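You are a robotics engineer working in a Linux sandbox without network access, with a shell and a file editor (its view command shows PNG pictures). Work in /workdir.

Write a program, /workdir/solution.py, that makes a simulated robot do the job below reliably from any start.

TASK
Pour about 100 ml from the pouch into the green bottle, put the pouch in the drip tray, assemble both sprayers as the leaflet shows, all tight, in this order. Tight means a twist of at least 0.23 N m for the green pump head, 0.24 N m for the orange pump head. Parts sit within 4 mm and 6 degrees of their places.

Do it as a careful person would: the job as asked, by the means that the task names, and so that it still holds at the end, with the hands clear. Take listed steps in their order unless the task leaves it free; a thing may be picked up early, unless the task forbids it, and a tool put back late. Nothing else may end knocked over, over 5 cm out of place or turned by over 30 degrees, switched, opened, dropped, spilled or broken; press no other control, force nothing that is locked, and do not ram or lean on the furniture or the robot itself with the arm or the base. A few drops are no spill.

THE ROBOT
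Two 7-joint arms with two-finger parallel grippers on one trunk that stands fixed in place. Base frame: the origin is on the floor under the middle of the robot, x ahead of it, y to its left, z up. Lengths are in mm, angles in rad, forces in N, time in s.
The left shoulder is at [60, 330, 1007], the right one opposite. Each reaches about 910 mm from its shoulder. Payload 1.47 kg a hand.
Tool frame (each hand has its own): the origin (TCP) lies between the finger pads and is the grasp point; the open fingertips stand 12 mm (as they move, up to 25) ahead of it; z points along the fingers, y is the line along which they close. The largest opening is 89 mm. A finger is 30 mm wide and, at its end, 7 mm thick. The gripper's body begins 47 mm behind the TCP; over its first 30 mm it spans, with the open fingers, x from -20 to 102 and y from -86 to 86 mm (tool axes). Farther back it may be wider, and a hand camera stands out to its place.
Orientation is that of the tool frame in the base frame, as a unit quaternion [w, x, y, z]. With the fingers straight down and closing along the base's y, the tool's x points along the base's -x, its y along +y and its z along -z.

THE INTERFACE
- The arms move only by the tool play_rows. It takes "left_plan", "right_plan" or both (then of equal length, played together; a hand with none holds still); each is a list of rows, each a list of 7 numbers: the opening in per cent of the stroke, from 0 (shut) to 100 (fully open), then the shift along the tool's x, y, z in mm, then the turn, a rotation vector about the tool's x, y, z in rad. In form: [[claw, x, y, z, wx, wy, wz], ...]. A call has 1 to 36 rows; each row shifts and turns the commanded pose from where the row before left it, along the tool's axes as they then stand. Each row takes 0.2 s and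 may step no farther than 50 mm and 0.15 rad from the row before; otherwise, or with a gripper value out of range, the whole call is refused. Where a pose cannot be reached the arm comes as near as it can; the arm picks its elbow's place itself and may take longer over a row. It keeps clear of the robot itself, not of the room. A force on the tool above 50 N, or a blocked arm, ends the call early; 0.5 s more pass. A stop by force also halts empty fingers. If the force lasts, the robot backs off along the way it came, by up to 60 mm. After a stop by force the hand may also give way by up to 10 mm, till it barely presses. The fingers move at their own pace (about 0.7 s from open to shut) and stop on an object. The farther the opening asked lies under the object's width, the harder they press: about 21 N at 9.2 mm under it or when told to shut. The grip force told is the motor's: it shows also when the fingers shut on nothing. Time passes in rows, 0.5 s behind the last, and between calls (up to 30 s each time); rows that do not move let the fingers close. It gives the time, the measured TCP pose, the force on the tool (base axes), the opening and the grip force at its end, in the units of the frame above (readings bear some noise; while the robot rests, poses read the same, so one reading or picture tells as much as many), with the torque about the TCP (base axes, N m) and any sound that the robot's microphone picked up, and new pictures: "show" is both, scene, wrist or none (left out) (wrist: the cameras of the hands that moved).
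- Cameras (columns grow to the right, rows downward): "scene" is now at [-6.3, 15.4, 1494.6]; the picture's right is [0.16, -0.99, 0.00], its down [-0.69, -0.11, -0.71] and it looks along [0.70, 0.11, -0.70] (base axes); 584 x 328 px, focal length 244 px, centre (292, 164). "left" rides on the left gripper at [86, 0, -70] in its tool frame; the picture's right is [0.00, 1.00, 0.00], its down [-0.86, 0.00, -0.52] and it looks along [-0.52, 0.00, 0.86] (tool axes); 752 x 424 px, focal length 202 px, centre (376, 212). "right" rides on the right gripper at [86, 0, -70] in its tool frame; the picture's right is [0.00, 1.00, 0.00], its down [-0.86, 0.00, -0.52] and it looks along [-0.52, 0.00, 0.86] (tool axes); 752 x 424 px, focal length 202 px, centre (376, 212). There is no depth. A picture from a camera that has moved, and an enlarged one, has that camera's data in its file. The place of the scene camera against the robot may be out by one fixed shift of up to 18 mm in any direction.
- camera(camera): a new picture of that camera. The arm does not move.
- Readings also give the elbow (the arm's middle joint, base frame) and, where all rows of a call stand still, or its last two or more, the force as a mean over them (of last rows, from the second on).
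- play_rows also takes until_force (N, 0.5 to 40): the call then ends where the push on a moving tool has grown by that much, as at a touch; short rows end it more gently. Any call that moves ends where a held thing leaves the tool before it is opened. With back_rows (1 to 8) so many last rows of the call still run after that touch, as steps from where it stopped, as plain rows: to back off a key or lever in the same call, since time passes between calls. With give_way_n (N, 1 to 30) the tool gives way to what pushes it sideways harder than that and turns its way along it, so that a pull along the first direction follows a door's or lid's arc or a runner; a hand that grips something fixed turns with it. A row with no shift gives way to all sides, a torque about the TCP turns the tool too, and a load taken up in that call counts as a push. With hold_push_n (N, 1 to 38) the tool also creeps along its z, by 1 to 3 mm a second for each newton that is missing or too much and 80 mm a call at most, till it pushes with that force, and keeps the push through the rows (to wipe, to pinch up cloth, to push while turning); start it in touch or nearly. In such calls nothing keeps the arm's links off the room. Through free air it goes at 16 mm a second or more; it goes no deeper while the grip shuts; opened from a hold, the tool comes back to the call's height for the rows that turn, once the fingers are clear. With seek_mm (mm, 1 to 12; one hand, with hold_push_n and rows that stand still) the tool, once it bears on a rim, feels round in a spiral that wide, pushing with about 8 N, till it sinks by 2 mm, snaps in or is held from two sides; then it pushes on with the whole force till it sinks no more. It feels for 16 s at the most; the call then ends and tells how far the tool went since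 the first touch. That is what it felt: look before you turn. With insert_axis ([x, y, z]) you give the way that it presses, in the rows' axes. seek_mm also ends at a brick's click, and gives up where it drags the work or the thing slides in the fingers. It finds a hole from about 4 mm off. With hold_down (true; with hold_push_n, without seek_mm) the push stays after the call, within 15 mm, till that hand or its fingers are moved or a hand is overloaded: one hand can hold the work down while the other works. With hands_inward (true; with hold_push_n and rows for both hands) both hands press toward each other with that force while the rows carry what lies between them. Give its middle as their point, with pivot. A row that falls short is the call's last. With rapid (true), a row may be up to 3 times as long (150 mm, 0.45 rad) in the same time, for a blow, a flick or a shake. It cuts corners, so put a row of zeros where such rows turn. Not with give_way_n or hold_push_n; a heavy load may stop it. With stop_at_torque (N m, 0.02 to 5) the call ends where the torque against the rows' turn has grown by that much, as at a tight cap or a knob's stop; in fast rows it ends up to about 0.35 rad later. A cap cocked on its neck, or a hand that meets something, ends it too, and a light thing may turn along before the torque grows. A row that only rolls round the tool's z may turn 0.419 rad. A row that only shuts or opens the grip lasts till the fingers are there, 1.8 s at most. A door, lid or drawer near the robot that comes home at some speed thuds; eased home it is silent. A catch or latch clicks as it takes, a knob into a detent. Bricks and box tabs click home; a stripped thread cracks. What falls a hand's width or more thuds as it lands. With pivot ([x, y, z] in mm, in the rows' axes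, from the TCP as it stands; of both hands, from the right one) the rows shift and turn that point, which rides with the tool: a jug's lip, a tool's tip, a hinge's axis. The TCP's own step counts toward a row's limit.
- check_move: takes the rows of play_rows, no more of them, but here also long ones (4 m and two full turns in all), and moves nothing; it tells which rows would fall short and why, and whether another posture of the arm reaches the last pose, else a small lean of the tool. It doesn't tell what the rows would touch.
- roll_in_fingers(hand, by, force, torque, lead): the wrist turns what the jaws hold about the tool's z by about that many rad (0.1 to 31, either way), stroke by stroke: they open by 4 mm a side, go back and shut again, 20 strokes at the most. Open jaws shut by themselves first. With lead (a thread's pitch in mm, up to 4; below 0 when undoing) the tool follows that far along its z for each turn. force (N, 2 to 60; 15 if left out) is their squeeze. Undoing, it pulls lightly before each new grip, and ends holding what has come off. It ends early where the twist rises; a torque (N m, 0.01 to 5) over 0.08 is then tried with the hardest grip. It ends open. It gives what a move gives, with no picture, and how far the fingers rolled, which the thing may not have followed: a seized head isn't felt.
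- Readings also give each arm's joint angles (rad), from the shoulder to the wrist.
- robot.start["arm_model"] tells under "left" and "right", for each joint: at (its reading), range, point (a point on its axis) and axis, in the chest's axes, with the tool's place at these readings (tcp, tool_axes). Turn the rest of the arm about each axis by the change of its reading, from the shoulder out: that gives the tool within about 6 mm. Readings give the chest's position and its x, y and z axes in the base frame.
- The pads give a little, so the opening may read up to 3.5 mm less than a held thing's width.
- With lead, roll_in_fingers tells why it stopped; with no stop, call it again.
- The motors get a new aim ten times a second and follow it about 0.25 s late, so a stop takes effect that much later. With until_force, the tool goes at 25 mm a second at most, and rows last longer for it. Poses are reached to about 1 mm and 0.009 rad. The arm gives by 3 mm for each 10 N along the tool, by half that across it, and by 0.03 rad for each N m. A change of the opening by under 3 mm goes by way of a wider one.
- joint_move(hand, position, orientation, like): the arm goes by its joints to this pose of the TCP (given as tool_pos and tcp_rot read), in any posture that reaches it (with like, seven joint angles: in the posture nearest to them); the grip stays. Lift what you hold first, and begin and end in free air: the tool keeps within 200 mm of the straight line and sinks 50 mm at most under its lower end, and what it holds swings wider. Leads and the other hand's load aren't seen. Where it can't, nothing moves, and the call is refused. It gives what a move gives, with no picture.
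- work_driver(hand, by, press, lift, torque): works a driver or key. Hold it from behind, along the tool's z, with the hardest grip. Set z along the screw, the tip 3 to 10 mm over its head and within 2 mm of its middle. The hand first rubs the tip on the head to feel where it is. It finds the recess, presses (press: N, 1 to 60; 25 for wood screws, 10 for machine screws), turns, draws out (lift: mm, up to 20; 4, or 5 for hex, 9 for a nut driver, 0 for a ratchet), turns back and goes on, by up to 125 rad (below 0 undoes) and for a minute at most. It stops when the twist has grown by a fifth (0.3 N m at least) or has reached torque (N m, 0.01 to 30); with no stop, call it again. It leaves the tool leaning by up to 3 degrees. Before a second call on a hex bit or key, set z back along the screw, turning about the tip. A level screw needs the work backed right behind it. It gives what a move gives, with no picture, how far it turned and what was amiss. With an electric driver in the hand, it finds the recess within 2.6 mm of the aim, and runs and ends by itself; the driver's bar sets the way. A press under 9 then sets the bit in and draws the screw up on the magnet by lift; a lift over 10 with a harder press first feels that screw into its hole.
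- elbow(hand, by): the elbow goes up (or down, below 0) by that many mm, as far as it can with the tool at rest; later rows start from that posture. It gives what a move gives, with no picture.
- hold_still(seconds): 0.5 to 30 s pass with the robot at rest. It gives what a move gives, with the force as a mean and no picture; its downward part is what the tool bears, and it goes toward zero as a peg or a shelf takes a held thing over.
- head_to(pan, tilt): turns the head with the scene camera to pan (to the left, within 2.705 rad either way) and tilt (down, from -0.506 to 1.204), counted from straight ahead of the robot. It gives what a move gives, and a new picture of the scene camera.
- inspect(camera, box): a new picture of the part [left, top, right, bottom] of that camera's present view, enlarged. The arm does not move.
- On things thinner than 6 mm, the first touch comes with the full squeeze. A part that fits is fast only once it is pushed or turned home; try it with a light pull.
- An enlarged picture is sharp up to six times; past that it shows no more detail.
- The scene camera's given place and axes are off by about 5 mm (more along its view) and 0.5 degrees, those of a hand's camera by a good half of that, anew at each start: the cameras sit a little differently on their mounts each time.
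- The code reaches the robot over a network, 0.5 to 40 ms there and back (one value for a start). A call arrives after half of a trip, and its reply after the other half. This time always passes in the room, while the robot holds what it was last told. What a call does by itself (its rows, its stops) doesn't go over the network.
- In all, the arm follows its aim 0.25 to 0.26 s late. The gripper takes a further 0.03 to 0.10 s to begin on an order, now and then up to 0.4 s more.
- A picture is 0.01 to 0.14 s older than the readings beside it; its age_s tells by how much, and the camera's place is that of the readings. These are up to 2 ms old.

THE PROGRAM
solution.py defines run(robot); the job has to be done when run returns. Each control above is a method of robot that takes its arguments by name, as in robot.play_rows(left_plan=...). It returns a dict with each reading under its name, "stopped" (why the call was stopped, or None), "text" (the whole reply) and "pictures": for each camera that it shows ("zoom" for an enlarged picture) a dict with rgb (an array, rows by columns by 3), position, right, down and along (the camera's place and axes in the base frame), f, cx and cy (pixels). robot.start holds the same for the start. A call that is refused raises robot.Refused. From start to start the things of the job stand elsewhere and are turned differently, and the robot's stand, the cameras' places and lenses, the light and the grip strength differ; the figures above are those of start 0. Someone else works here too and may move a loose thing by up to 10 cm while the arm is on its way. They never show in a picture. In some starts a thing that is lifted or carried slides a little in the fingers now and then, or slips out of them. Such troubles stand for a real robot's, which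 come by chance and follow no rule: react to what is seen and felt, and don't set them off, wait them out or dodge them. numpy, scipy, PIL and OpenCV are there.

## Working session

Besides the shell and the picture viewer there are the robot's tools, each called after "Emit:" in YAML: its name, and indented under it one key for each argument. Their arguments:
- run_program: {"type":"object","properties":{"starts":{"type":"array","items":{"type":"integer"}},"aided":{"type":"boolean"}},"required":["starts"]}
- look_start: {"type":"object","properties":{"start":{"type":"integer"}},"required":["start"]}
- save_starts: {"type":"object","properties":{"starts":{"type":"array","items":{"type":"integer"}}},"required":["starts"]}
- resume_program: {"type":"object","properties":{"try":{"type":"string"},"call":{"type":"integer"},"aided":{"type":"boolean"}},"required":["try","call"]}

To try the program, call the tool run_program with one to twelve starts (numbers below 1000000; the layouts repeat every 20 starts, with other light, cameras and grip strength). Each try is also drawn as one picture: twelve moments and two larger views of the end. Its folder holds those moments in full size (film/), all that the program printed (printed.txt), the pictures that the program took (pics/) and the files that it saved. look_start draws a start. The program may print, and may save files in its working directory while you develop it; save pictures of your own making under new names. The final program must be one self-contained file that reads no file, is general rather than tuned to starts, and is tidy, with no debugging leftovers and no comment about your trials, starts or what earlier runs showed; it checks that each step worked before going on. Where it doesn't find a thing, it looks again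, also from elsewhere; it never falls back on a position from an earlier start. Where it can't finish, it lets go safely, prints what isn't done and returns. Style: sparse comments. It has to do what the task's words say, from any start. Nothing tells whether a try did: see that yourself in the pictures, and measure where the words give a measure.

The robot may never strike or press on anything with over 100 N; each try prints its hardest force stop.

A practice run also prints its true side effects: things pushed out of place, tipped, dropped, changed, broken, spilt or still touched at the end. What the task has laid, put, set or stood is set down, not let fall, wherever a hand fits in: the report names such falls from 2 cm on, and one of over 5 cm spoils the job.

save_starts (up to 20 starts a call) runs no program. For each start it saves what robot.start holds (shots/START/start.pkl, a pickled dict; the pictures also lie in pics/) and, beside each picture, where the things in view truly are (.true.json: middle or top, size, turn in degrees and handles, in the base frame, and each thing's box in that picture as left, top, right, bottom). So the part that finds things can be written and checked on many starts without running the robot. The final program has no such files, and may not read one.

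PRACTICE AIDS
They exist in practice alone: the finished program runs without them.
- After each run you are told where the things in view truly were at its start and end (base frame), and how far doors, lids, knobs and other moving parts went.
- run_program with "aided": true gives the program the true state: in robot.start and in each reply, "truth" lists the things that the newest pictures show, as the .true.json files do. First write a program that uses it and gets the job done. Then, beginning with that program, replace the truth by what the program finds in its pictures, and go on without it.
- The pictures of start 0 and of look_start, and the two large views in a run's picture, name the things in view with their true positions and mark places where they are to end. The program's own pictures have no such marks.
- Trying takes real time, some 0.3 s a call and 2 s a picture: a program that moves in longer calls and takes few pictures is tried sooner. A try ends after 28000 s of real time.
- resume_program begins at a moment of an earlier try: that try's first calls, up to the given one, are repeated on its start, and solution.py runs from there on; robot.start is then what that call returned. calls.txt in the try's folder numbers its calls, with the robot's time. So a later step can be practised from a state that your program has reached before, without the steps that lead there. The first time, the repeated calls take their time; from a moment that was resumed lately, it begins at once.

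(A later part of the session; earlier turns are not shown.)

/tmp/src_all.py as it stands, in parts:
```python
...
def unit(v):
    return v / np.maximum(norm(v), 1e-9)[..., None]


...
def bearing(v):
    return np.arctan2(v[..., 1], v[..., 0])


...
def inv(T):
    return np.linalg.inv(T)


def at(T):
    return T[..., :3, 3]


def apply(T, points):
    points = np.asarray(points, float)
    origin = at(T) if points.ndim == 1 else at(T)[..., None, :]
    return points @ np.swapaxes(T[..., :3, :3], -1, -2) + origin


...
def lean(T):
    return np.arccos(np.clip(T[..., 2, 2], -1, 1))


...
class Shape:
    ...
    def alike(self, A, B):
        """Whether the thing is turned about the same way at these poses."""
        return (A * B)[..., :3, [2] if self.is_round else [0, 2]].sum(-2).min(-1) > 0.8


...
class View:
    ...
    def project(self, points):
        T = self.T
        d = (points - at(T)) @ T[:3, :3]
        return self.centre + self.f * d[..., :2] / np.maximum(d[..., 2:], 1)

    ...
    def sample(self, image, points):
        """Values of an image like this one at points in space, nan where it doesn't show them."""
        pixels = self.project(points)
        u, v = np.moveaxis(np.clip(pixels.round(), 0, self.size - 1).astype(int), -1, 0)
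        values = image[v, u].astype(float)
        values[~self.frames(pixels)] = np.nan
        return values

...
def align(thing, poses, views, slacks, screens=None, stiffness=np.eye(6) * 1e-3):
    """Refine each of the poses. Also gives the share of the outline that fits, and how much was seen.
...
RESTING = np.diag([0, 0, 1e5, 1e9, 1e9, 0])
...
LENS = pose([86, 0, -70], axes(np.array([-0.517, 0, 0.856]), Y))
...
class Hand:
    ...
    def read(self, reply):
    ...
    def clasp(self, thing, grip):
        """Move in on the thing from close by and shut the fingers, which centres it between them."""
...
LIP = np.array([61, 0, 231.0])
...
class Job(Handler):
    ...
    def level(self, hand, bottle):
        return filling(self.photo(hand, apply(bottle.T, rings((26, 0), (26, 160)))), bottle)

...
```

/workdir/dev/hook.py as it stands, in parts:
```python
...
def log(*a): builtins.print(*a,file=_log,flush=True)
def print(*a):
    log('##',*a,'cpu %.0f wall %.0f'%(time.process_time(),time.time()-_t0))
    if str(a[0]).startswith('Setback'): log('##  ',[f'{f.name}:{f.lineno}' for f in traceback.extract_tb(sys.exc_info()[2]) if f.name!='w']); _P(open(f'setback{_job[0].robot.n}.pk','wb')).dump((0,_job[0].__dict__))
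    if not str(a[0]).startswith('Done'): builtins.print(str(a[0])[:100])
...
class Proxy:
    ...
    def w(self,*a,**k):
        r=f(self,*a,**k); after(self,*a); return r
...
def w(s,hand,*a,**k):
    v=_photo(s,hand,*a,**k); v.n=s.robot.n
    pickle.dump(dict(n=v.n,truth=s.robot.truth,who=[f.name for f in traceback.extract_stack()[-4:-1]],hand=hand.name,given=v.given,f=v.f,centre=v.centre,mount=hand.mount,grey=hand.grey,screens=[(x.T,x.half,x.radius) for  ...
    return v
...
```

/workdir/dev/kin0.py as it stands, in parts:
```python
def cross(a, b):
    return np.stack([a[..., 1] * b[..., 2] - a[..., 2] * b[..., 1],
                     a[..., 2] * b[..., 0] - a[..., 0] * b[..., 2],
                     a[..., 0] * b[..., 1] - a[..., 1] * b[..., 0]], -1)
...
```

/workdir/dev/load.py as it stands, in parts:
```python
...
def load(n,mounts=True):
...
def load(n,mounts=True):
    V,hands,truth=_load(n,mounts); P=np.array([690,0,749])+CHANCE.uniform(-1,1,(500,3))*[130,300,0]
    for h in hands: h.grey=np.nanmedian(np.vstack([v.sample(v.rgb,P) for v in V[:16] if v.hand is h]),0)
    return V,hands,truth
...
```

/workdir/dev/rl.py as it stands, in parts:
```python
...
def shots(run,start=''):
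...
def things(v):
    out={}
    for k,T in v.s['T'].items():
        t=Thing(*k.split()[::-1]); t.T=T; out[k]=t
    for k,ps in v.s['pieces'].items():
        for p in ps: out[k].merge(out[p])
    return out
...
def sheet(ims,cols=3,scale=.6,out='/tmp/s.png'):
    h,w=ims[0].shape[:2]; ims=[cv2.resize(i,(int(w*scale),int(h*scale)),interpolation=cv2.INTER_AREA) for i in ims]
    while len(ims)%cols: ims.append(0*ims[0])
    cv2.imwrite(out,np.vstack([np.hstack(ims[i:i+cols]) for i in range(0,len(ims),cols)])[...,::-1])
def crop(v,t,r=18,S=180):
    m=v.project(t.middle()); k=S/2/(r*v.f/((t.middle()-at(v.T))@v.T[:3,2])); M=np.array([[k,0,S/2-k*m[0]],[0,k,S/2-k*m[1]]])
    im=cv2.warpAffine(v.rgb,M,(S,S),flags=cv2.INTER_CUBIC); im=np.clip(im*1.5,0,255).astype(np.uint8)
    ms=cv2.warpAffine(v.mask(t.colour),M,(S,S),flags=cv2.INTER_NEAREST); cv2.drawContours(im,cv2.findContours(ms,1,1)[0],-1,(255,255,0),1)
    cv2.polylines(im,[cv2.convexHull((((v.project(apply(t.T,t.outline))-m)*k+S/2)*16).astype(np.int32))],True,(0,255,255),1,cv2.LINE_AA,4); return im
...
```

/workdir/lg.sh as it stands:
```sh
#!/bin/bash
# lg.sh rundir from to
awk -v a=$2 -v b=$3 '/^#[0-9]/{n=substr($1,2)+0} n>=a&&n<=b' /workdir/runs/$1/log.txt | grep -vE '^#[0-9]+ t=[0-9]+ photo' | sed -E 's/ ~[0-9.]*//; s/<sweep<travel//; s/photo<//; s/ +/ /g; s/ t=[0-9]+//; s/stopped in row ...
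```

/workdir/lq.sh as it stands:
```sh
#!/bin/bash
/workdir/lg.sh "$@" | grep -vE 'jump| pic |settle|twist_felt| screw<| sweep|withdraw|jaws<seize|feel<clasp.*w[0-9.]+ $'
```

```bash
cd /workdir; awk '/^#[0-9]/{n=substr($1,2)+0} n>=167&&n<=184' runs/052_start42/log.txt | grep -v '^##' | cut -c1-150; grep -A0 -E '^(168|169|170|171) ' runs/052_start42/calls.txt | cut -c1-400; for s in 44 45 46 47 50 52 53 55 57 58 59; do echo $s; grep -h '== examine pouch' runs/052_start$s/log.txt | sed -E 's/ +/ /g; s/== examine pouch //; s/ age 0//g; s/green bottle err (\[[^]]*\]) tilt 0/B\1/' | cut -c1-150; done
```

```text
#167 t=287 withdraw<free_hands<attempt ~4.2 L [665.8 308.2 907.5] F[-0.9 0.6 -2.3] Tz-0.02 w36.5 the left wrist leant on something, up to 7 N | stops 
!! moved green bottle by [ 1. -8.  2.] tilt 0>6 yaw -116.0
#168 t=290 jump<sweep<travel ~11.2 L [634.8 308.9 1017.0] F[0.1 -0.4 -2.1] Tz0.02 w36.5 stops so far: 1
!! moved green bottle by [-1.  8. -2.] tilt 6>0 yaw -116.0
#169 t=292 jump<sweep<sweep ~9.2 L [510.6 195.8 945.0] F[0.1 -0.1 -3.1] Tz-0.01 w36.5 stops so far: 1
#170 t=293 jump<sweep<sweep ~52.8 L [404.4 200.7 897.6] F[0.2 -0.5 -3.0] Tz-0.02 w35.9 stops so far: 1
#171 t=295 jump<sweep<sweep ~326.6 L [391.6 383.8 868.4] F[0.3 0.6 -1.2] Tz0.01 w35.9 stops so far: 1
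#172 t=297 jump<sweep<sweep ~143.6 L [511.2 324.1 921.0] F[-0.4 0.1 -1.1] Tz0.0 w35.9 stops so far: 1
#173 t=298 jump<sweep<sweep ~27.2 L [553.9 121.6 947.9] F[0.7 -0.5 -1.8] Tz0.02 w35.9 stops so far: 1
#174 t=299 jump<sweep<travel ~5.9 L [553.7 121.0 898.6] F[0.3 0.1 -2.4] Tz0.01 w35.9 stops so far: 1
#175 t=300 photo<examine<offer ~9.3 L [553.5 120.9 898.5] F[0.21 0.15 -2.02] Tz0.02 w35.9 R [434.0 -533.3 1158.6] F[0.01 0.17 -0.17] Tz0.02 w54.9 stop
#176 pic left photo<examine<offer ~5.0
#177 t=304 jump<sweep<travel ~19.4 R [666.8 -16.9 974.0] F[-0.1 -0.4 0.9] Tz0.01 w54.9 stops so far: 1
#178 t=305 photo<closeups<examine ~1.8 L [553.5 120.9 898.5] F[-0.19 0.06 -1.5] Tz0.03 w35.9 R [666.8 -16.6 974.1] F[-0.04 -0.04 -0.07] Tz-0.01 w54.9 
#179 pic right photo<closeups<examine ~5.8
#180 t=308 jump<sweep<travel ~12.7 R [576.4 -82.9 953.7] F[0.3 0.3 -0.8] Tz-0.01 w54.9 stops so far: 1
#181 t=309 photo<closeups<examine ~1.7 L [553.5 121.0 898.5] F[0.35 -0.09 -1.53] Tz0.02 w35.9 R [576.4 -83.0 953.7] F[-0.22 0.08 -0.01] Tz0.02 w54.9 s
#182 pic right photo<closeups<examine ~4.3
   fit pouch 3 q 0.79 moved [ 14.    3.8 -12.1] [-3.8 17.4  0.3]
== examine pouch err [ 1.8 -0.5  1.3  1.4 -1.1] tilt 19 age 0 green bottle err [-0.7 -0.4 -0.   0.   0. ] tilt 0 age 0 in hand [-5.3 -0.6 35.2] [-0.1 
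#183 t=312 jump<sweep<travel ~19.7 R [433.1 -534.2 1158.9] F[-0.5 -0.1 0.5] Tz-0.02 w54.9 stops so far: 1
#184 t=313 withdraw<free_hands<attempt ~2.1 L [553.5 120.9 898.5] F[0.08 0.02 -1.45] Tz-0.01 w35.9 stops so far: 1
168 290.4 s joint_move
169 291.6 s joint_move
170 292.9 s joint_move
171 295.1 s joint_move
44
err [ 2.2 1.8 0. -0.1 -0.6] tilt 1 in hand [2.9 2.4 0.7] [ 0. -0.6 0.2]
err [-1.5 0.4 1.3 -1. -0.7] tilt 27 B[-0.4 0.4 -0. 0. 0. ] in hand [-12.3 -1.2 -1.3] [-1.6 26.3 0.2]
err [-1.1 -0.9 1.6 -0.4 -0. ] tilt 3 B[-0.4 0.4 -0. 0. 0. ] in hand [-15. -2.1 0. ] [-2.1 29.3 0.2]
err [-0.9 0.3 1.1 1.5 -0.1] tilt 61 in hand [-14. -1.9 -1.4] [-2.8 30.4 0.1]
err [ 1. 1.4 1.4 1.6 -0.2] tilt 1 in hand [-15. -0.8 -1. ] [-3. 30.5 -0.8]
45
err [ 0.9 -0.7 0.7 -0.1 0.3] tilt 0 in hand [0.3 0.6 2. ] [-0.9 -0.3 -0.7]
err [ 1.3 1.2 -0.9 1.1 -0.8] tilt 1 B[-0.5 0.1 -0.9 0. 4.8] in hand [-0.8 -1.6 1.4] [-0.9 0.1 0.5]
err [ 1.2 0.5 0. -1.7 -0.8] tilt 60 in hand [-1.4 -2.5 1.2] [-2.2 0.9 1.9]
err [ 2.7 2.3 0.1 0.2 -0.4] tilt 4 in hand [-1.6 -3.6 4.4] [ 0.1 -2.5 1.2]
46
err [ 0.8 0.6 0.1 1.9 -0.2] tilt 1 in hand [-1.7 -0.3 0.5] [ 0.1 0.7 -0.9]
err [ 1. -1.8 0.1 0.5 -2. ] tilt 8 B[ 0.3 -0.6 -0. 0. 0. ] in hand [-2.5 1.6 4.1] [ 0.4 6.1 -0.2]
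err [2. 1. 1. 2.5 0.3] tilt 56 in hand [ 0. 2.3 -0.4] [-0.5 2.3 0.8]
err [ 1.8 -0.5 0.6 0. 0.3] tilt 6 in hand [ 1.2 1.8 -0.4] [ 0.5 -4.2 0.5]
47
err [ 0.1 -0.8 0.8 0.3 -0.8] tilt 2 B[-0.5 -0.7 0. 0. 0. ] in hand [ 0.3 -1.2 2.4] [-1.4 0.6 0.4]
err [-0.2 -1.8 -0.1 1.1 -0.7] tilt 61 in hand [ 0.3 -1.4 1.7] [-1.5 0.8 1.4]
err [ 0.9 -0.3 1. 0.9 0.2] tilt 2 in hand [ 1.1 -0.7 1.4] [-1.9 -1. 0.4]
50
err [0.6 0.4 0.2 0.4 1.5] tilt 0 in hand [ 1.4 -2. -0.9] [-1.3 0.2 0.9]
err [-1.3 -1.5 1.6 0.8 -0.9] tilt 2 B[0. 1. 0. 0. 0.] in hand [-0.8 -0.4 2.5] [ 0.5 0. -1.2]
err [0.9 0.7 1.6 1.2 0.8] tilt 60 in hand [ 1. 1.6 -0.7] [ 0.3 0.8 -0.4]
err [ 0.7 0.1 1.4 0.5 -0.5] tilt 2 in hand [-0.2 1.8 1.1] [ 0.7 -0.8 -0.7]
52
err [ 0.2 -1.7 -0.4 2.1 -1.1] tilt 21 B[-0.2 -1.6 0. 0. 0. ] in hand [-9.8 0.2 1.9] [ 0.2 20.1 -0.1]
err [-3.1 0.3 1.5 1.4 -0.4] tilt 7 B[-0.2 -1.6 0. 0. 0. ] in hand [-13.9 -2.8 0.7] [ 0. 26.8 -0.4]
err [-1.2 -0.7 -0.3 0.5 -0.3] tilt 64 in hand [-14.5 0.1 1.2] [ 1.2 30.5 -0. ]
err [-1.4 -0.2 1.5 2.2 -0.3] tilt 38 in hand [-21.5 -2.8 23.3] [-2.8 68.4 1.4]
53
err [-2.8 -0.3 -0. 1.5 2. ] tilt 0 in hand [-1. -5.5 -0.1] [-2.1 0.6 -0.6]
err [ 1. -0.4 0.1 -0.9 -0.1] tilt 1 B[ 0.4 0.3 -0. 0. 0. ] in hand [-0. 0.3 0.6] [-0.7 -0.6 -0.8]
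err [-1.3 -0.6 0.2 -1.1 -0.2] tilt 60 in hand [-0.1 -1. -0.3] [-0.9 -0.5 0.2]
err [-0.1 2.3 1.8 1.6 0.5] tilt 1 in hand [0.7 0.6 6.5] [-2.5 -1.8 0.5]
55
err [-1.2 -0.9 0.2 0.1 -1.1] tilt 2 B[-1.6 0.1 -0. 0. 0. ] in hand [-3.3 -0.5 7.1] [1.5 1. 1.1]
err [-0.3 -0.8 -0.3 1.6 0.1] tilt 57 in hand [-2.1 -0.6 13. ] [-0.2 -1.8 0.2]
err [ 0.7 1.3 0.5 -0.2 -0.1] tilt 1 in hand [-1.3 1.9 15.5] [-0.3 -1.1 0.9]
57
err [ 0. 1.5 -0.6 1.4 0.5] tilt 0 in hand [-1. -0.3 0.3] [0.6 0.2 0.6]
err [ 0.6 -1. -0.3 0.7 -0.5] tilt 5 B[-0.2 0.4 -0. 0. 0. ] in hand [-1.5 0.8 5.1] [0.3 4.6 0.2]
err [-0.4 0.9 0. -1. 0.3] tilt 59 in hand [-1.1 -0.1 3.5] [1.1 4. 1.1]
err [ 1. 1.1 0.4 0.4 -0.1] tilt 4 in hand [0.1 1.4 1.5] [-0.2 0.1 1.1]
58
err [-0.8 0.9 -0.8 1. -0.4] tilt 1 in hand [-1.3 0.4 -0.6] [ 0.1 0.5 -1.3]
err [-0.6 -1. -0.4 0.6 -0.7] tilt 14 B[-1.3 0.3 -0. 0. 0. ] in hand [-4.3 -0.9 5.8] [ 0. 13.1 0.9]
err [-1.2 -1. 0.5 0.9 -0.3] tilt 1 B[-1.3 0.3 -0. 0. 0. ] in hand [-4.8 -1.9 6.5] [-0.7 13.8 0.5]
err [-0.7 -0.5 0.3 -0.5 0.6] tilt 57 in hand [-4.5 -0.9 4.4] [ 0.3 11.7 2. ]
err [-4.9 -1.1 3.3 8.3 1.8] tilt 6 in hand [-3.8 -8.4 3. ] [-8. 4. 1.3]
err [ 0.1 -1. -0.3 3.5 -0.4] tilt 3 in hand [-2.3 -2.6 3.7] [-3.1 5.8 0.7]
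59
err [-0.4 -1.1 1.6 0.1 -0.5] tilt 1 B[2. 1. 0. 0. 0.] in hand [0.5 0.4 4.9] [ 4. 0.3 -0.1]
err [ 0.1 -1.3 1.2 -1.3 0.1] tilt 62 in hand [1.2 0.7 2.4] [ 3.7 -1.7 -0.7]
err [ 1.5 -0.6 0.7 0.4 0.1] tilt 1 in hand [0.3 0. 5. ] [ 4.2 -0.6 -0.2]
```

```bash
cd /workdir; ./py <<'E'
import re
for run in (47,52):
  for d in sorted(glob.glob(f'/workdir/runs/0{run}_start*')):
    s=int(d.split('start')[1]); L=open(d+'/log.txt').read().split('\n')
    f=open(d+'/shots.pk','rb'); S={}
    try:
        while 1: x=pickle.load(f); S[x['n']]=x
    except EOFError: pass
    out=[]; new=False; bw=''
    for l in L:
        m=re.match(r'#(\d+) t=\d+ jaws<clasp.* w([\d.]+)',l)
        if m: w=m[2]; new=True
        m=re.match(r'#(\d+) pic \w+ photo<examine',l)
        if m: n=int(m[1])
        if l.startswith('== examine green bottle'): bw=w
        m=re.match(r'== examine pouch.*in hand \[.*\] \[(.*)\]',l)
        if m:
            if new:
                G=inv(S[n]['T']['pouch'])@S[n]['given']@inv(LENS); out.append(f'| g({G[0,3]:.0f},{G[2,3]:.0f}) w{w}'); new=False
            out.append('%.0f'%float(m[1].split()[1]))
    print(s,bw,*out)
E
grep -o 'gripper_force[^,]*' -r runs/052_start42/printed.txt | head -2; ls runs/052_start42 | head -20; ls dev
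```

```text
0 33.9 | g(-29,110) w39.0 -0 -2 -4
10 33.5 | g(-10,213) w17.5 -0 | g(-39,105) w35.2 1 11 12 11
11  | g(-10,213) w17.8 0 | g(-40,107) w36.1 -1 -0 -6
15  | g(-38,105) w36.2 1 1 2
16 33.8 | g(-38,106) w35.7 -6 | g(-38,106) w35.9 -1 -1 -1
18 34.2 | g(-8,212) w17.8 -0 | g(-30,111) w39.0 1 -1 -4
3 34.0 | g(-38,105) w36.1 -8 -4 -0
7 
42  | g(-38,106) w36.8 23 44 67 84
44 33.0 | g(-10,213) w18.3 -1 | g(-52,111) w32.2 26 29 30 30
45 33.7 | g(-31,111) w38.3 -0 | g(-31,92) w41.8 0 1 -2
46 33.4 | g(-10,212) w18.0 1 | g(-31,111) w38.7 6 2 -4
47 33.1 | g(-30,111) w38.3 1 1 -1
50 33.2 | g(-10,213) w18.1 0 | g(-30,111) w38.0 0 1 -1
52 33.8 | g(-52,111) w31.6 20 27 30 68
53 32.7 | g(-10,212) w18.3 1 | g(-30,109) w38.3 -1 -0 -2
55 33.4 | g(-37,105) w35.7 1 -2 -1
57 33.6 | g(-10,212) w18.0 0 | g(-30,110) w38.1 5 4 0
58 33.4 | g(-10,212) w18.1 0 | g(-30,110) w38.7 13 14 12 4 6
59 33.6 | g(-30,93) w42.3 0 -2 -1
calls.txt
film
film.png
log.txt
pics
printed.txt
setback166.pk
setback183.pk
setback184.pk
shots.pk
solution.py
state0.pk
_t.py
base0.py
e1.py
e2.py
e3.py
e4.py
e5.py
e6.py
e7.py
e8.py
ed.py
ex.py
exp_err.py
exp_slide.py
hook.py
kin0.py
load.py
log.txt
mc.py
mcs.sh
meas.py
mk.sh
mk_old.sh
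mock.py
mocks.sh
modes.py
mont.py
ortho.py
rl.py
src
src_old
t1.py
t2.py
t_cal.py
t_cal2.py
t_cloud.py
t_col.py
t_col2.py
t_cov.py
t_ex.py
t_ex2.py
t_fit.py
t_lv.py
t_mask.py
t_ov.py
t_ov2.py
t_pv.py
t_s2.py
t_sur.py
tr.py
x
```

```bash
cd /workdir; ./py <<'E'
import re
ims=[]
for s in (46,58,44,47):
    V=shots(52,s); L=open(f'/workdir/runs/052_start{s}/log.txt').read().split('\n')
    out=[]; n=None; ns=[]
    for l in L:
        m=re.match(r'#(\d+) t=(\d+) photo<level.*?F\[\S+ \S+ (\S+)\].*F\[\S+ \S+ (\S+)\]',l)
        if m: n=int(m[1])+1; f=min(float(m[3]),float(m[4]))
        if 'tip_to' in l: out.append('^')
        if l.startswith('!! slid pouch') and n: out.append(l[17:40])
        if l.startswith('   level'): out.append(l[9:]); ns.append((n,int(l[9:])))
        if 'Poured' in l: break
    print(s,*out)
    for lv in (3,30,80):
        n=next(n for n,x in ns if x>lv); im=V[n].rgb; ims.append(np.ascontiguousarray(im[::-1,::-1][:,226:526]))
sheet(ims,6,.8)
E
```

```text
46 0 0 ^ [0. 0. 3.] tilt 56>60 y 0 ^ 0 ^ 0 ^ 0 ^ 0 ^ 0 ^ 0 ^ 0 ^ 0 ^ 0 ^ 0 ^ 0 ^ 0 ^ 0 ^ 0 ^ 0 ^ 0 ^ 0 ^ 0 ^ 0 ^ 0 ^ 0 ^ 0 ^ 0 ^ 0 ^ 0 ^ 0 ^ 0 ^ 0 ^ 0 ^ 0 ^ 5 9 10 10 ^ 10 ^ 10 ^ 10 ^ 10 ^ 10 ^ 10 ^ 10 ^ 10 ^ 10 ^ 10 ^ 11 ^ 24 43 54 65 74 82 89 95 ^ 100
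58 0 0 ^ 0 ^ 0 ^ 0 ^ 0 ^ 0 ^ 0 ^ 0 ^ 0 ^ 0 ^ 0 ^ 0 ^ 0 ^ 0 ^ 0 ^ 0 ^ 0 ^ 0 ^ 0 ^ 0 ^ 0 ^ 0 ^ 0 ^ 0 ^ 0 ^ 0 ^ 0 ^ 0 ^ 0 ^ 0 ^ 0 ^ 0 ^ 16 21 24 24 ^ 24 ^ 24 ^ 24 ^ 24 ^ 24 ^ 24 ^ 24 ^ 24 ^ 24 ^ 24 ^ 28 45 64 74 85 93 ^ 100 [-0.  1.  3.] tilt 62>5
44 0 0 ^ 0 ^ 0 ^ 0 ^ 0 ^ 0 ^ 0 ^ 0 ^ 0 ^ 0 ^ 0 ^ 0 ^ 0 ^ 0 ^ 0 ^ 0 ^ 0 ^ 0 ^ 0 ^ 0 ^ 0 ^ 0 ^ 0 ^ 0 ^ 9 13 13 13 ^ 13 ^ 13 ^ 13 ^ 13 ^ 13 ^ 13 ^ 13 ^ 13 ^ 13 ^ 13 ^ 37 58 75 87 95 ^ 95
47 0 0 ^ 0 ^ 0 ^ 0 ^ 0 ^ 0 ^ 0 ^ 0 ^ 0 ^ 0 ^ 0 ^ 0 ^ 0 ^ 0 ^ 0 ^ 0 ^ 0 ^ 0 ^ 0 ^ 0 ^ 0 ^ 0 ^ 0 ^ 0 ^ 0 ^ 0 ^ 14 20 20 20 ^ 20 ^ 20 ^ 20 ^ 20 ^ 20 ^ 20 ^ 20 ^ 20 ^ 20 ^ 20 ^ 46 68 85 98 ^ 98
```

View /tmp/s.png

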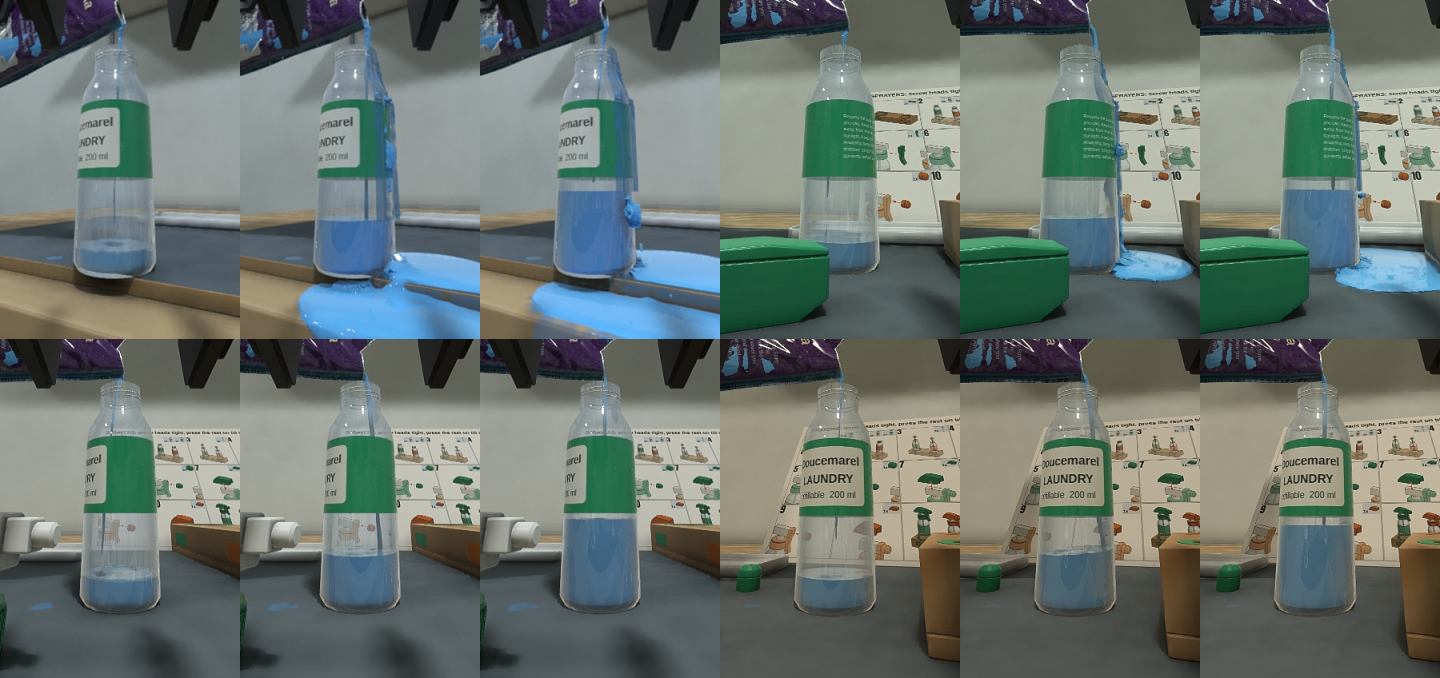

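```bash
cd /workdir; ./py <<'E'
import re
ims=[]
for run in (47,52):
  for d in sorted(glob.glob(f'/workdir/runs/0{run}_start*')):
    s=int(d.split('start')[1]); L=open(d+'/log.txt').read()
    if 'Poured' not in L: continue
    V=shots(run,s); vs=[v for v in V.values() if 'level' in v.s['who']]
    out=[]; best=(-99,None)
    for v in vs:
        B=v.s['T']['green bottle']; P=v.s['T']['pouch']; way=unit(P[:3,2]*(X+Y)); ahead=unit((at(B)-at(v.T))*(X+Y)); side=np.cross(Z,ahead); side*=np.sign(side@way)
        xs=np.arange(-25,25,.25); pts=at(B)+np.outer(xs,side)+np.outer([150,151,152],Z)[:,None]
        rgb=np.nanmean(v.sample(v.rgb,pts),0); m=(rgb[:,2]>1.35*rgb[:,0])&(rgb[:,1]>1.15*rgb[:,0])&(rgb[:,2]>70)
        if m.sum()>3:
            out.append('%.0f:%.0f'%(np.degrees(lean(P)),xs[m].mean()))
            if xs[m].mean()>best[0]: best=(xs[m].mean(),v)
    print(s,'view %.0f'%np.degrees(np.arccos(ahead@way)),*out)
    v=best[1] or vs[-3]; B=v.s['T']['green bottle']; P=v.s['T']['pouch']
    g=at(B)+np.outer(np.arange(-45,30,1/3),side)+np.outer(np.arange(205,130,-1/3),Z)[:,None]; px=v.project(g).astype(np.float32)
    im=cv2.remap(v.rgb,px[...,0],px[...,1],cv2.INTER_CUBIC); l=apply(P,LIP)-at(B)
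    cv2.circle(im,(int((l@side+45)*3),int((205-l[2])*3)),3,(255,0,0),-1); cv2.circle(im,(135,165),2,(255,255,0),-1); cv2.putText(im,str(s),(170,20),0,.7,(255,0,0),2); ims.append(im)
sheet(ims,6,1)
E
```

```text
0 view 161
11 view 50
15 view 101 82:7 82:6 82:5 82:5 82:4 83:4
16 view 95
18 view 84 85:9 85:8 85:6 85:4 85:4 85:4
3 view 160 79:5 79:5 79:4 79:4 79:4 64:2
44 view 75 84:7 84:6 84:5
45 view 134 84:7
46 view 120 83:3 83:3 89:15 90:13 90:12 90:11 90:11 90:10 90:11 90:10 90:11 64:13
47 view 86
50 view 100 78:1 84:7 84:7 84:6
52 view 160 84:6 84:5
53 view 56 77:-3 77:-2 78:-5 78:-1 78:-1 78:-1 78:-0 78:0 84:3 84:2 84:3 84:2 84:1 84:1
55 view 100 84:16
57 view 95 80:2 86:7
58 view 85
59 view 175 84:1
```

View /tmp/s.png

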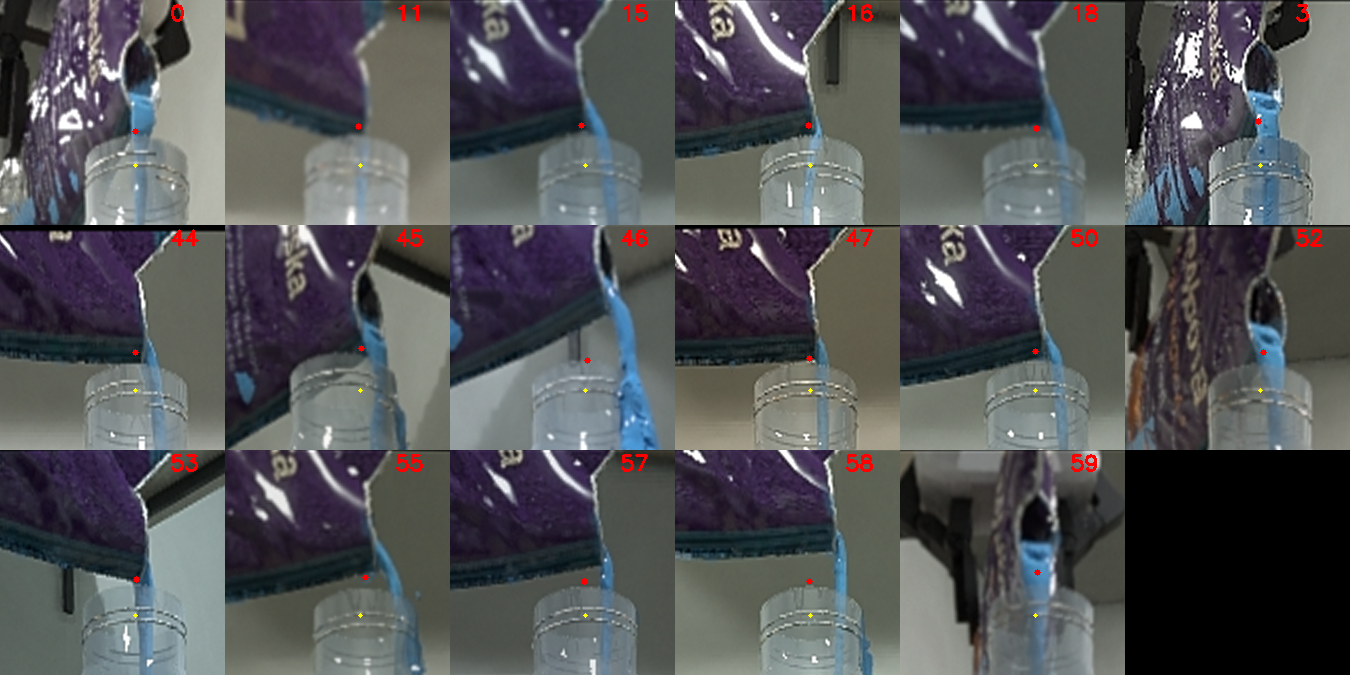

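```bash
cd /workdir; ./lq.sh 052_start44 538 572 170 | grep -v ' rec\| fit' | cut -c1-150; ./lq.sh 052_start44 573 640 170 | grep 'feel<insert\|!!\|STEP'; echo; grep -h 'feel<insert' runs/052_start{46,47,50}/log.txt | grep ' w1[0-3]\.' | sed -E 's/.*~[0-9.]+ //' | cut -c1-70; ./lq.sh 052_start44 905 932 170 | grep -v ' fit' | cut -c1-150
```

```text
== study green tube err [ 0.1 -0.1 0. 0. 0. ] tilt 0
== confirm green tube err [ 0.1 -0.1 0. 0. 0. ] tilt 0
#546 jaws<clasp R [707.1 -296.2 944.5] F[0.06 0.11 -0.35] Tz-0.01 w12.8 
== restudy green bottle err [-0.3 -0. 0. 0. 0. ] tilt 0
#558 feel<insert R [633.9 54.8 1016.7] F[0.2 -0.7 -0.5] Tz0.02 w12.8 right hand out of reach, approached as far as the arm can: row 17 (row 17: the ar
## Setback: the green tube meets nothing at its seat. cpu 51 wall 2416
## ['attempt:2146', 'fit_tube:1983', 'drop_in:1968', 'insert:1950']
== restudy green bottle err [-0.3 0. 0. 0. 0. ] tilt 0
#574 feel<insert R [633.9 55.0 1017.0] F[-0.1 1.2 0.3] Tz0.03 w12.8 right hand out of reach, approached as far as the arm can: row 17 (row 17: the arm would meet the othe
#590 feel<insert R [634.4 55.8 1016.0] F[0.4 -0.4 -0.4] Tz0.04 w12.8 right hand out of reach, approached as far as the arm can: row 17 (row 17: the arm would meet the oth
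#606 feel<insert R [634.3 55.5 1016.7] F[-0.8 -0.9 -0.2] Tz0.04 w12.8 right hand out of reach, approached as far as the arm can: row 17 (row 17: the arm would meet the ot
#622 feel<insert R [634.1 55.0 1016.6] F[0.1 -0.2 -0.3] Tz0.0 w13.0 right hand out of reach, approached as far as the arm can: row 17 (row 17: the arm would meet the othe
#638 feel<insert R [636.0 53.1 941.2] F[0.4 -0.2 0.9] Tz0.01 w12.9 TOUCH 

R [608.2 75.5 939.3] F[-1.2 0.4 1.1] Tz0.03 w12.6 stopped in row 33 (r
R [611.0 -75.4 940.6] F[-0.4 -0.3 -0.3] Tz-0.02 w12.7 stopped in row 3
R [604.1 128.2 940.6] F[-0.5 -0.5 -0.1] Tz0.01 w12.5 stopped in row 33
R [608.2 -16.8 940.1] F[-0.3 -0.1 0.6] Tz0.0 w12.3 stopped in row 33 (
R [617.8 75.5 939.9] F[0.9 0.1 0.0] Tz-0.03 w12.6 stopped in row 33 (r
R [616.9 -72.0 940.8] F[-0.4 -0.2 0.2] Tz-0.02 w12.7 stopped in row 33
 rec green trigger [ 508. -185. 761.] lean 157 q 0.58 lead 0.34
== study green trigger err [ -1. 0.3 2.6 4.8 125.8] tilt 31
== confirm green trigger err [ -1. 0.2 2.5 4.7 125.8] tilt 31
#930 jaws<clasp L [496.6 -181.1 777.6] F[0.08 0.08 0.23] Tz-0.01 w0.2 
!! moved green trigger lever by [-4. -3. -1.] tilt 34>25 yaw 129.0
## Setback: the fingers missed the green trigger. cpu 70 wall 3501
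## ['attempt:2146', 'snap_on:2106', 'take:1706', 'pick:1586', 'seize:1572', 'clasp:1100']
```

```bash
cd /workdir; grep -h '== study' runs/052_start*/log.txt | awk '{gsub(/[\[\]]/," ")}1' | awk '{n=NF; if ($(n-4)>12||$(n-4)<-12||$(n-6)>2.5||$(n-6)<-2.5||$(n-7)^2+$(n-8)^2>9 || $(n-5)^2>64) print}' | tr -s ' ' | cut -c10-; ./py <<'E'
V=shots(52,44); vs=[v for v in V.values() if 905<v.n<930]; ims=[]
t=things(vs[-1])['green trigger']
print(t.T,[v.n for v in vs])
sheet([crop(v,t,45,300) for v in vs[-5:]],5,.9)
E
```

```text
pouch err 2.3 2.2 1.2 0.2 2.8 tilt 0 age 0
green trigger err -1. 0.3 2.6 4.8 125.8 tilt 31 age 0
green trigger err -0.8 0.7 3.4 4.6 140. tilt 25 age 0
green trigger err -0.7 0.6 3.3 4.4 139.9 tilt 25 age 0
green trigger err -0.6 0.5 3.4 4.5 140.1 tilt 25 age 0
green trigger err -0.6 0.5 3.2 4.5 140.1 tilt 25 age 0
green trigger err -0.7 0.6 3.3 4.2 141. tilt 24 age 0
orange bottle err 715.5 -31.9 667.2 0. -37.1 tilt 148 age 0
orange bottle err 748.7 -34.4 693.6 0. -129. tilt 148 age 0
pouch err -2. 3.4 -3.6 -1.8 0. tilt 0 age 0
[[  -0.57    0.74    0.35  507.56]
 [   0.82    0.55    0.18 -184.95]
 [  -0.06    0.39   -0.92  761.07]
 [   0.      0.      0.      1.  ]] [908, 912, 916, 925, 927]
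```

View /tmp/s.png

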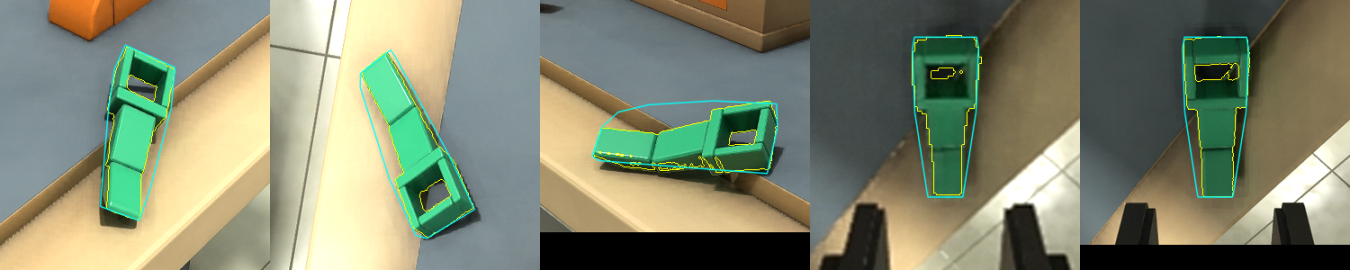

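```bash
cd /workdir; ./py <<'E'
V=shots(52,44); vs=[V[n] for n in (908,912,916)]
W=things(vs[-1]); thing=W['green trigger']; shape=thing.shape; views=vs; screens=scr(W,'green trigger')
spot=apply(thing.T,thing.patches[0][1].mean(0)); print(spot,np.degrees(lean(thing.T)),apply(inv(W['mat'].T),spot))
def show(P,q):
    for T,x in zip(P,q): print('   ',at(T).round(),np.degrees([bearing(T[:3,0]),lean(T)]).round(),x.round(2))
for ground in (740,749):
    poses = thing.resting(shape.stances, spot, ground)
    slacks = max(shape.span[1] / 5, 20) * np.array([1, 0.8, 0.6, 0.4, 0.25])
    poses, quality = align(thing, poses, views, slacks, stiffness=RESTING)
    o=np.argsort(-quality); poses = poses[o]
    distinct = ~np.tril(shape.alike(poses[:, None], poses), -1).any(1)
    level, resting = align(thing, poses[distinct], views, (6, 3, 3), screens, RESTING)
    loose, tilted = align(thing, level, views, (*slacks, *np.geomspace(slacks[-1], 3, 3), 3), screens)
    print(ground); show(loose,np.c_[quality[o][distinct],resting,tilted])
E
cat dev/t_fit.py | head -30
```

```text
[ 512.54 -182.55  750.87] 37.7785933599429 [-175.46 -212.55   10.87]
740
    [ 508. -185.  761.] [125. 157.] [0.21 0.21 0.7 ]
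    [ 523. -170.  748.] [145.  92.] [0.2  0.21 0.21]
    [ 517. -181.  745.] [151.  81.] [0.17 0.18 0.22]
    [ 533. -165.  740.] [-41.  62.] [0.12 0.   0.  ]
    [ 514. -187.  748.] [-50.  16.] [0.11 0.   0.33]
    [ 511. -185.  751.] [-69.  91.] [0.1 0.  0. ]
    [ 514. -183.  747.] [120.  28.] [0.1  0.12 0.71]
    [ 511. -184.  763.] [-62. 157.] [0.09 0.   0.29]
    [ 519. -185.  751.] [ 69. 106.] [0. 0. 0.]
    [ 507. -180.  749.] [60. 90.] [0. 0. 0.]
    [ 517. -188.  754.] [-62.  79.] [0. 0. 0.]
    [ 518. -185.  749.] [-120.   90.] [0. 0. 0.]
    [ 512. -180.  737.] [-113.   23.] [0. 0. 0.]
    [ 505. -178.  754.] [-57.  91.] [0. 0. 0.]
    [ 520. -192.  795.] [ 91. 131.] [0. 0. 0.]
    [ 517. -188.  747.] [-127.   46.] [0. 0. 0.]
    [ 512. -191.  754.] [-101.  142.] [0. 0. 0.]
    [ 518. -180.  756.] [-55. 168.] [0. 0. 0.]
749
    [ 508. -185.  761.] [125. 157.] [0.48 0.49 0.7 ]
    [ 514. -187.  748.] [-50.  16.] [0.32 0.2  0.33]
    [ 517. -181.  750.] [117.  68.] [0.21 0.   0.45]
    [ 503. -193.  756.] [-70.  92.] [0.19 0.   0.08]
    [ 516. -187.  756.] [-63.  79.] [0.17 0.   0.  ]
    [ 514. -183.  747.] [120.  28.] [0.13 0.14 0.71]
    [ 503. -188.  757.] [124. 112.] [0.11 0.   0.36]
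    [ 518. -179.  743.] [135.  15.] [0.11 0.   0.25]
    [ 517. -181.  745.] [151.  81.] [0.08 0.   0.22]
    [ 508. -187.  763.] [-54. 157.] [0.06 0.09 0.33]
    [ 519. -179.  748.] [-20.  56.] [0. 0. 0.]
    [ 510. -196.  758.] [-23. 119.] [0. 0. 0.]
    [ 518. -174.  762.] [ 12. 127.] [0. 0. 0.]
    [ 525. -169.  748.] [144.  94.] [0.   0.   0.21]
    [ 518. -191.  756.] [ 59. 154.] [0. 0. 0.]
    [ 518. -185.  758.] [-120.   90.] [0. 0. 0.]
    [ 514. -186.  750.] [-116.   35.] [0. 0. 0.]
    [ 515. -184.  749.] [47. 23.] [0. 0. 0.]
    [ 515. -183.  762.] [ 74. 170.] [0. 0. 0.]
    [ 515. -187.  748.] [-5. 15.] [0. 0. 0.]
    [ 513. -190.  765.] [  5. 164.] [0. 0. 0.]
    [ 508. -182.  760.] [-114.  128.] [0. 0. 0.]
    [ 532. -202.  739.] [-122.   91.] [0. 0. 0.]
from load import *
R={}
for n in ALL:
    V,hands,truth=load(n); TH=things(truth)
    for t in TH: t.T=t.T0
    for t in TH:
        vs=[v for v in V if v.tag==str(t).replace('orange tube','green tube')]
        t0=time.process_time()
        spot=apply(t.T0,t.patches[0][1].mean(0)) if t.true.get('tilt',0)<30 else t.P
        T,q=recognise(t,spot+CHANCE.normal(size=3)*3,vs,[s for o in TH if o is not t and o.true.get('tilt',0)<30 for s in o.solids()])
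        e=err(t,T); R.setdefault(t.kind,[]).append(np.r_[e,q,time.process_time()-t0])
        if abs(e[:3]).max()>2.2 or abs(e[3:]).max()>5 or q<.5: print(n,t,e,q.round(2),t.true.get('tilt'))
for k,v in R.items(): print('%8s'%k,np.median(v,0),np.percentile(abs(v-np.median(v,0)),75,axis=0))
```

```bash
cd /workdir; ./lq.sh 052_start45 370 398 170 | grep -v ' rec\| fit' | cut -c1-150; grep 'rec orange head' runs/052_start45/log.txt | head -8; grep '== survey orange head' runs/052_start45/log.txt;  grep -n -B2 '!! moved orange bottle' runs/052_start45/log.txt | cut -c1-170 | head -12; grep -h -B8 'Setback: the green head slipped' runs/052_start55/log.txt runs/050_start1[05]/log.txt | grep -v 'jump\|^--' | sed -E 's/ t=[0-9]+//; s/ ~[0-9.]+//; s/ +/ /g' | cut -c1-140
```

```text
== study green head err [ 0.2 0. -0. -0.5 0. ] tilt 0
!! moved orange bottle by [7. 0. 2.] tilt 0>6 yaw 148.0
!! moved orange bottle by [-165. -1. -224.] tilt 6>134 yaw 44.0
!! moved orange bottle by [-192. -16. -484.] tilt 134>148 yaw 38.0
== confirm green head err [ 0.2 -0.1 -0. -0.9 0. ] tilt 0
#392 jaws<clasp L [575.5 85.3 810.2] F[-0.2 0.1 -0.15] Tz-0.03 w16.0 
#396 feel<set_down L [601.7 292.5 832.1] F[-0.6 0.8 -1.1] Tz-0.03 w0.0 stopped in row 12 (left hand): the held thing left the tool; the commanded pose
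!! slid green pump head by [ 1. -1. -22.] tilt 0>0 yaw 150.0
## Setback: the green head slipped out of the fingers. cpu 41 wall 2150
## ['attempt:2146', 'site_holder:1913', 'put_aside:1724', 'bring:1720', 'set_down:1609', 'feel:921', 'play:895', 'call:1167']
   rec orange head [ 572. -509.  749.] lean 0 q 0.85 lead 0.41
   rec orange head [ 572. -509.  749.] lean 0 q 0.78 lead 0.32
   rec orange head [ 572. -509.  749.] lean 0 q 0.84 lead 0.34
   rec orange head [ 572. -509.  749.] lean 0 q 0.82 lead 0.35
   rec orange head [ 572. -509.  749.] lean 0 q 0.82 lead 0.37
   rec orange head [ 572. -509.  749.] lean 0 q 0.83 lead 0.40
   rec orange head [ 572. -508.  749.] lean 2 q 0.77 lead 0.40
   rec orange head [ 572. -509.  749.] lean 0 q 0.85 lead 0.41
== survey orange head err [-0.6  0.9 -0.   1.2  0. ] tilt 0 age 0
== survey orange head err [-0.8  0.9 -0.   0.9  0. ] tilt 0 age 0
== survey orange head err [-0.6  1.3 -0.   1.3  0. ] tilt 0 age 0
503-== study green head err [ 0.2  0.  -0.  -0.5  0. ] tilt 0 age 0
504-#382 t=542 jaws<seize<pick ~2.8 L [541.2 -25.7 896.8] F[0.01 -0.12 0.23] Tz-0.03 w31.6 
505:!! moved orange bottle by [7. 0. 2.] tilt 0>6 yaw 148.0
506-#383 t=544 jump<sweep<travel ~4.0 L [539.0 -41.7 969.3] F[0.1 0.8 -0.5] Tz0.01 w31.6 
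507:!! moved orange bottle by [-165.   -1. -224.] tilt 6>134 yaw 44.0
508-#384 t=546 jump<sweep<travel ~2.8 L [558.8 73.6 979.8] F[0.0 -0.5 -0.6] Tz-0.01 w31.6 heard: thud, thud
509:!! moved orange bottle by [-192.  -16. -484.] tilt 134>148 yaw 38.0
#376 settle<clasp<seize R [673.8 -40.7 853.6] F[0.3 -0.1 0.0] Tz-0.01 w31.7 
#377 feel<clasp<seize R [673.1 -41.1 808.9] F[0.4 0.5 0.5] Tz-0.01 w31.7 
#378 jaws<clasp<seize R [673.0 -39.9 808.9] F[0.1 0.0 0.08] Tz-0.01 w16.0 
#379 withdraw<pick<take R [672.3 -39.7 854.4] F[0.9 0.4 -0.8] Tz0.02 w16.0 
#381 settle<set_down<bring R [654.2 -227.6 853.5] F[0.05 0.22 -0.25] Tz0.01 w16.0 
#382 feel<set_down<bring R [654.4 -227.7 825.2] F[0.5 -0.4 0.1] Tz0.02 w0.0 stopped in row 13 (right hand): the force on the tool changed by
!! slid green pump head by [ 1. -0. -17.] tilt 0>0 yaw -60.0
## Setback: the green head slipped out of the fingers. cpu 68 wall 1982
 fit green head 4 q 0.63 moved [ 0. 0.5 -0. ] [ 0. -0. -0.1]
== confirm green head err [ 0.6 -0.4 -0. -0.4 0. ] tilt 0 age 0
#130 settle<clasp<seize R [605.4 -35.7 853.6] F[0.0 0.4 0.0] Tz0.01 w31.5 
#131 feel<clasp<seize R [605.6 -35.9 808.1] F[-0.9 -0.2 -0.3] Tz-0.01 w31.5 
#132 jaws<clasp<seize R [605.4 -36.0 807.9] F[0.12 0.05 -0.2] Tz0.03 w15.7 
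#133 withdraw<pick<take R [605.4 -35.4 852.4] F[0.3 0.5 -0.7] Tz0.02 w15.7 
!! slid green pump head by [ 28. 54. -45.] tilt 0>0 yaw -107.0
## Setback: the green head slipped out of the fingers. cpu 26 wall 374
== confirm green head err [ 0.5 0.5 -0. 0.4 0. ] tilt 0 age 0
#155 settle<clasp<seize R [673.6 -39.4 854.1] F[0.8 0.2 -0.7] Tz0.01 w31.5 
#156 feel<clasp<seize R [675.1 -40.0 809.5] F[-0.7 0.4 0.6] Tz0.0 w31.5 
#157 jaws<clasp<seize R [675.3 -40.0 809.6] F[-0.1 0.07 0.27] Tz0.0 w16.0 
#158 withdraw<pick<take R [674.5 -41.0 853.4] F[0.9 -0.6 -0.9] Tz0.02 w16.0 
## FORCED DROP green head [655.1, -226.6, 854.2]
!! slid green pump head by [ 0. 1. -45.] tilt 1>0 yaw 31.0
## Setback: the green head slipped out of the fingers. cpu 55 wall 432
```

```bash
cd /workdir; ./lq.sh 052_start53 1751 1775 170 | cut -c1-150; for s in 46 47 50 57 58; do awk '/STEP 15/{p=1} p&&/fit/{printf "%s%s:%s ",substr($2,1,1),$4,$6}' runs/052_start$s/log.txt; echo; done; ./py <<'E'
V=shots(52,53); vs=[v for v in V.values() if 1751<v.n<=1775]; ims=[]
t=things(vs[-1])['green head']
sheet([crop(v,t,65,300) for v in vs],6,.8)
E
```

```text
#1751 run<run<<module> L [619.5 36.0 1004.8] F[-0.48 -0.08 0.18] Tz-0.03 w39.0 R [590.4 -120.9 994.1] F[-0.05 -0.23 0.0] Tz-0.03 w75.4 
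## STEP 15 line_up at call 1751
 fit green head 2 q 0.53 moved [ 4.7 -3. -0. ] [0. 0. 7.6]
 fit green head 3 q 0.37 moved [ 1.9 -1.7 -0. ] [-0. 0. -1.7]
 fit green head 4 q 0.38 moved [ 4.2 -3.6 -0. ] [0. 0. 3.3]
 fit green head 5 q 0.3 moved [ 4.2 -3.6 -0. ] [0. 0. 3.3]
 fit green head 6 q 0.23 moved [ 4.1 -2.7 -0. ] [ 0. -0. 3.3]
## Setback: the green head is not where it was. cpu 128 wall 5174
## ['attempt:2146', 'line_up:2120', 'swivel:2053', 'restudy:1347']
g2:0.51 g3:0.57 g3:0.58 g2:0.67 g2:0.56 o2:0.65 o2:0.61 o2:0.73 o2:0.69 
g2:0.62 g2:0.58 g2:0.74 g2:0.61 o2:0.75 o2:0.74 o2:0.85 o2:0.85 
g2:0.58 g2:0.58 g2:0.65 g2:0.54 o2:0.67 o2:0.7 o2:0.74 o2:0.71 o2:0.78 o2:0.74 
g2:0.63 g2:0.63 g2:0.66 g2:0.66 o2:0.76 o2:0.76 o2:0.78 o2:0.74 
g2:0.68 g2:0.66 g2:0.49 g3:0.44 g4:0.52 g4:0.51 o2:0.47 o3:0.55 o3:0.56 o2:0.65 o2:0.66 
```

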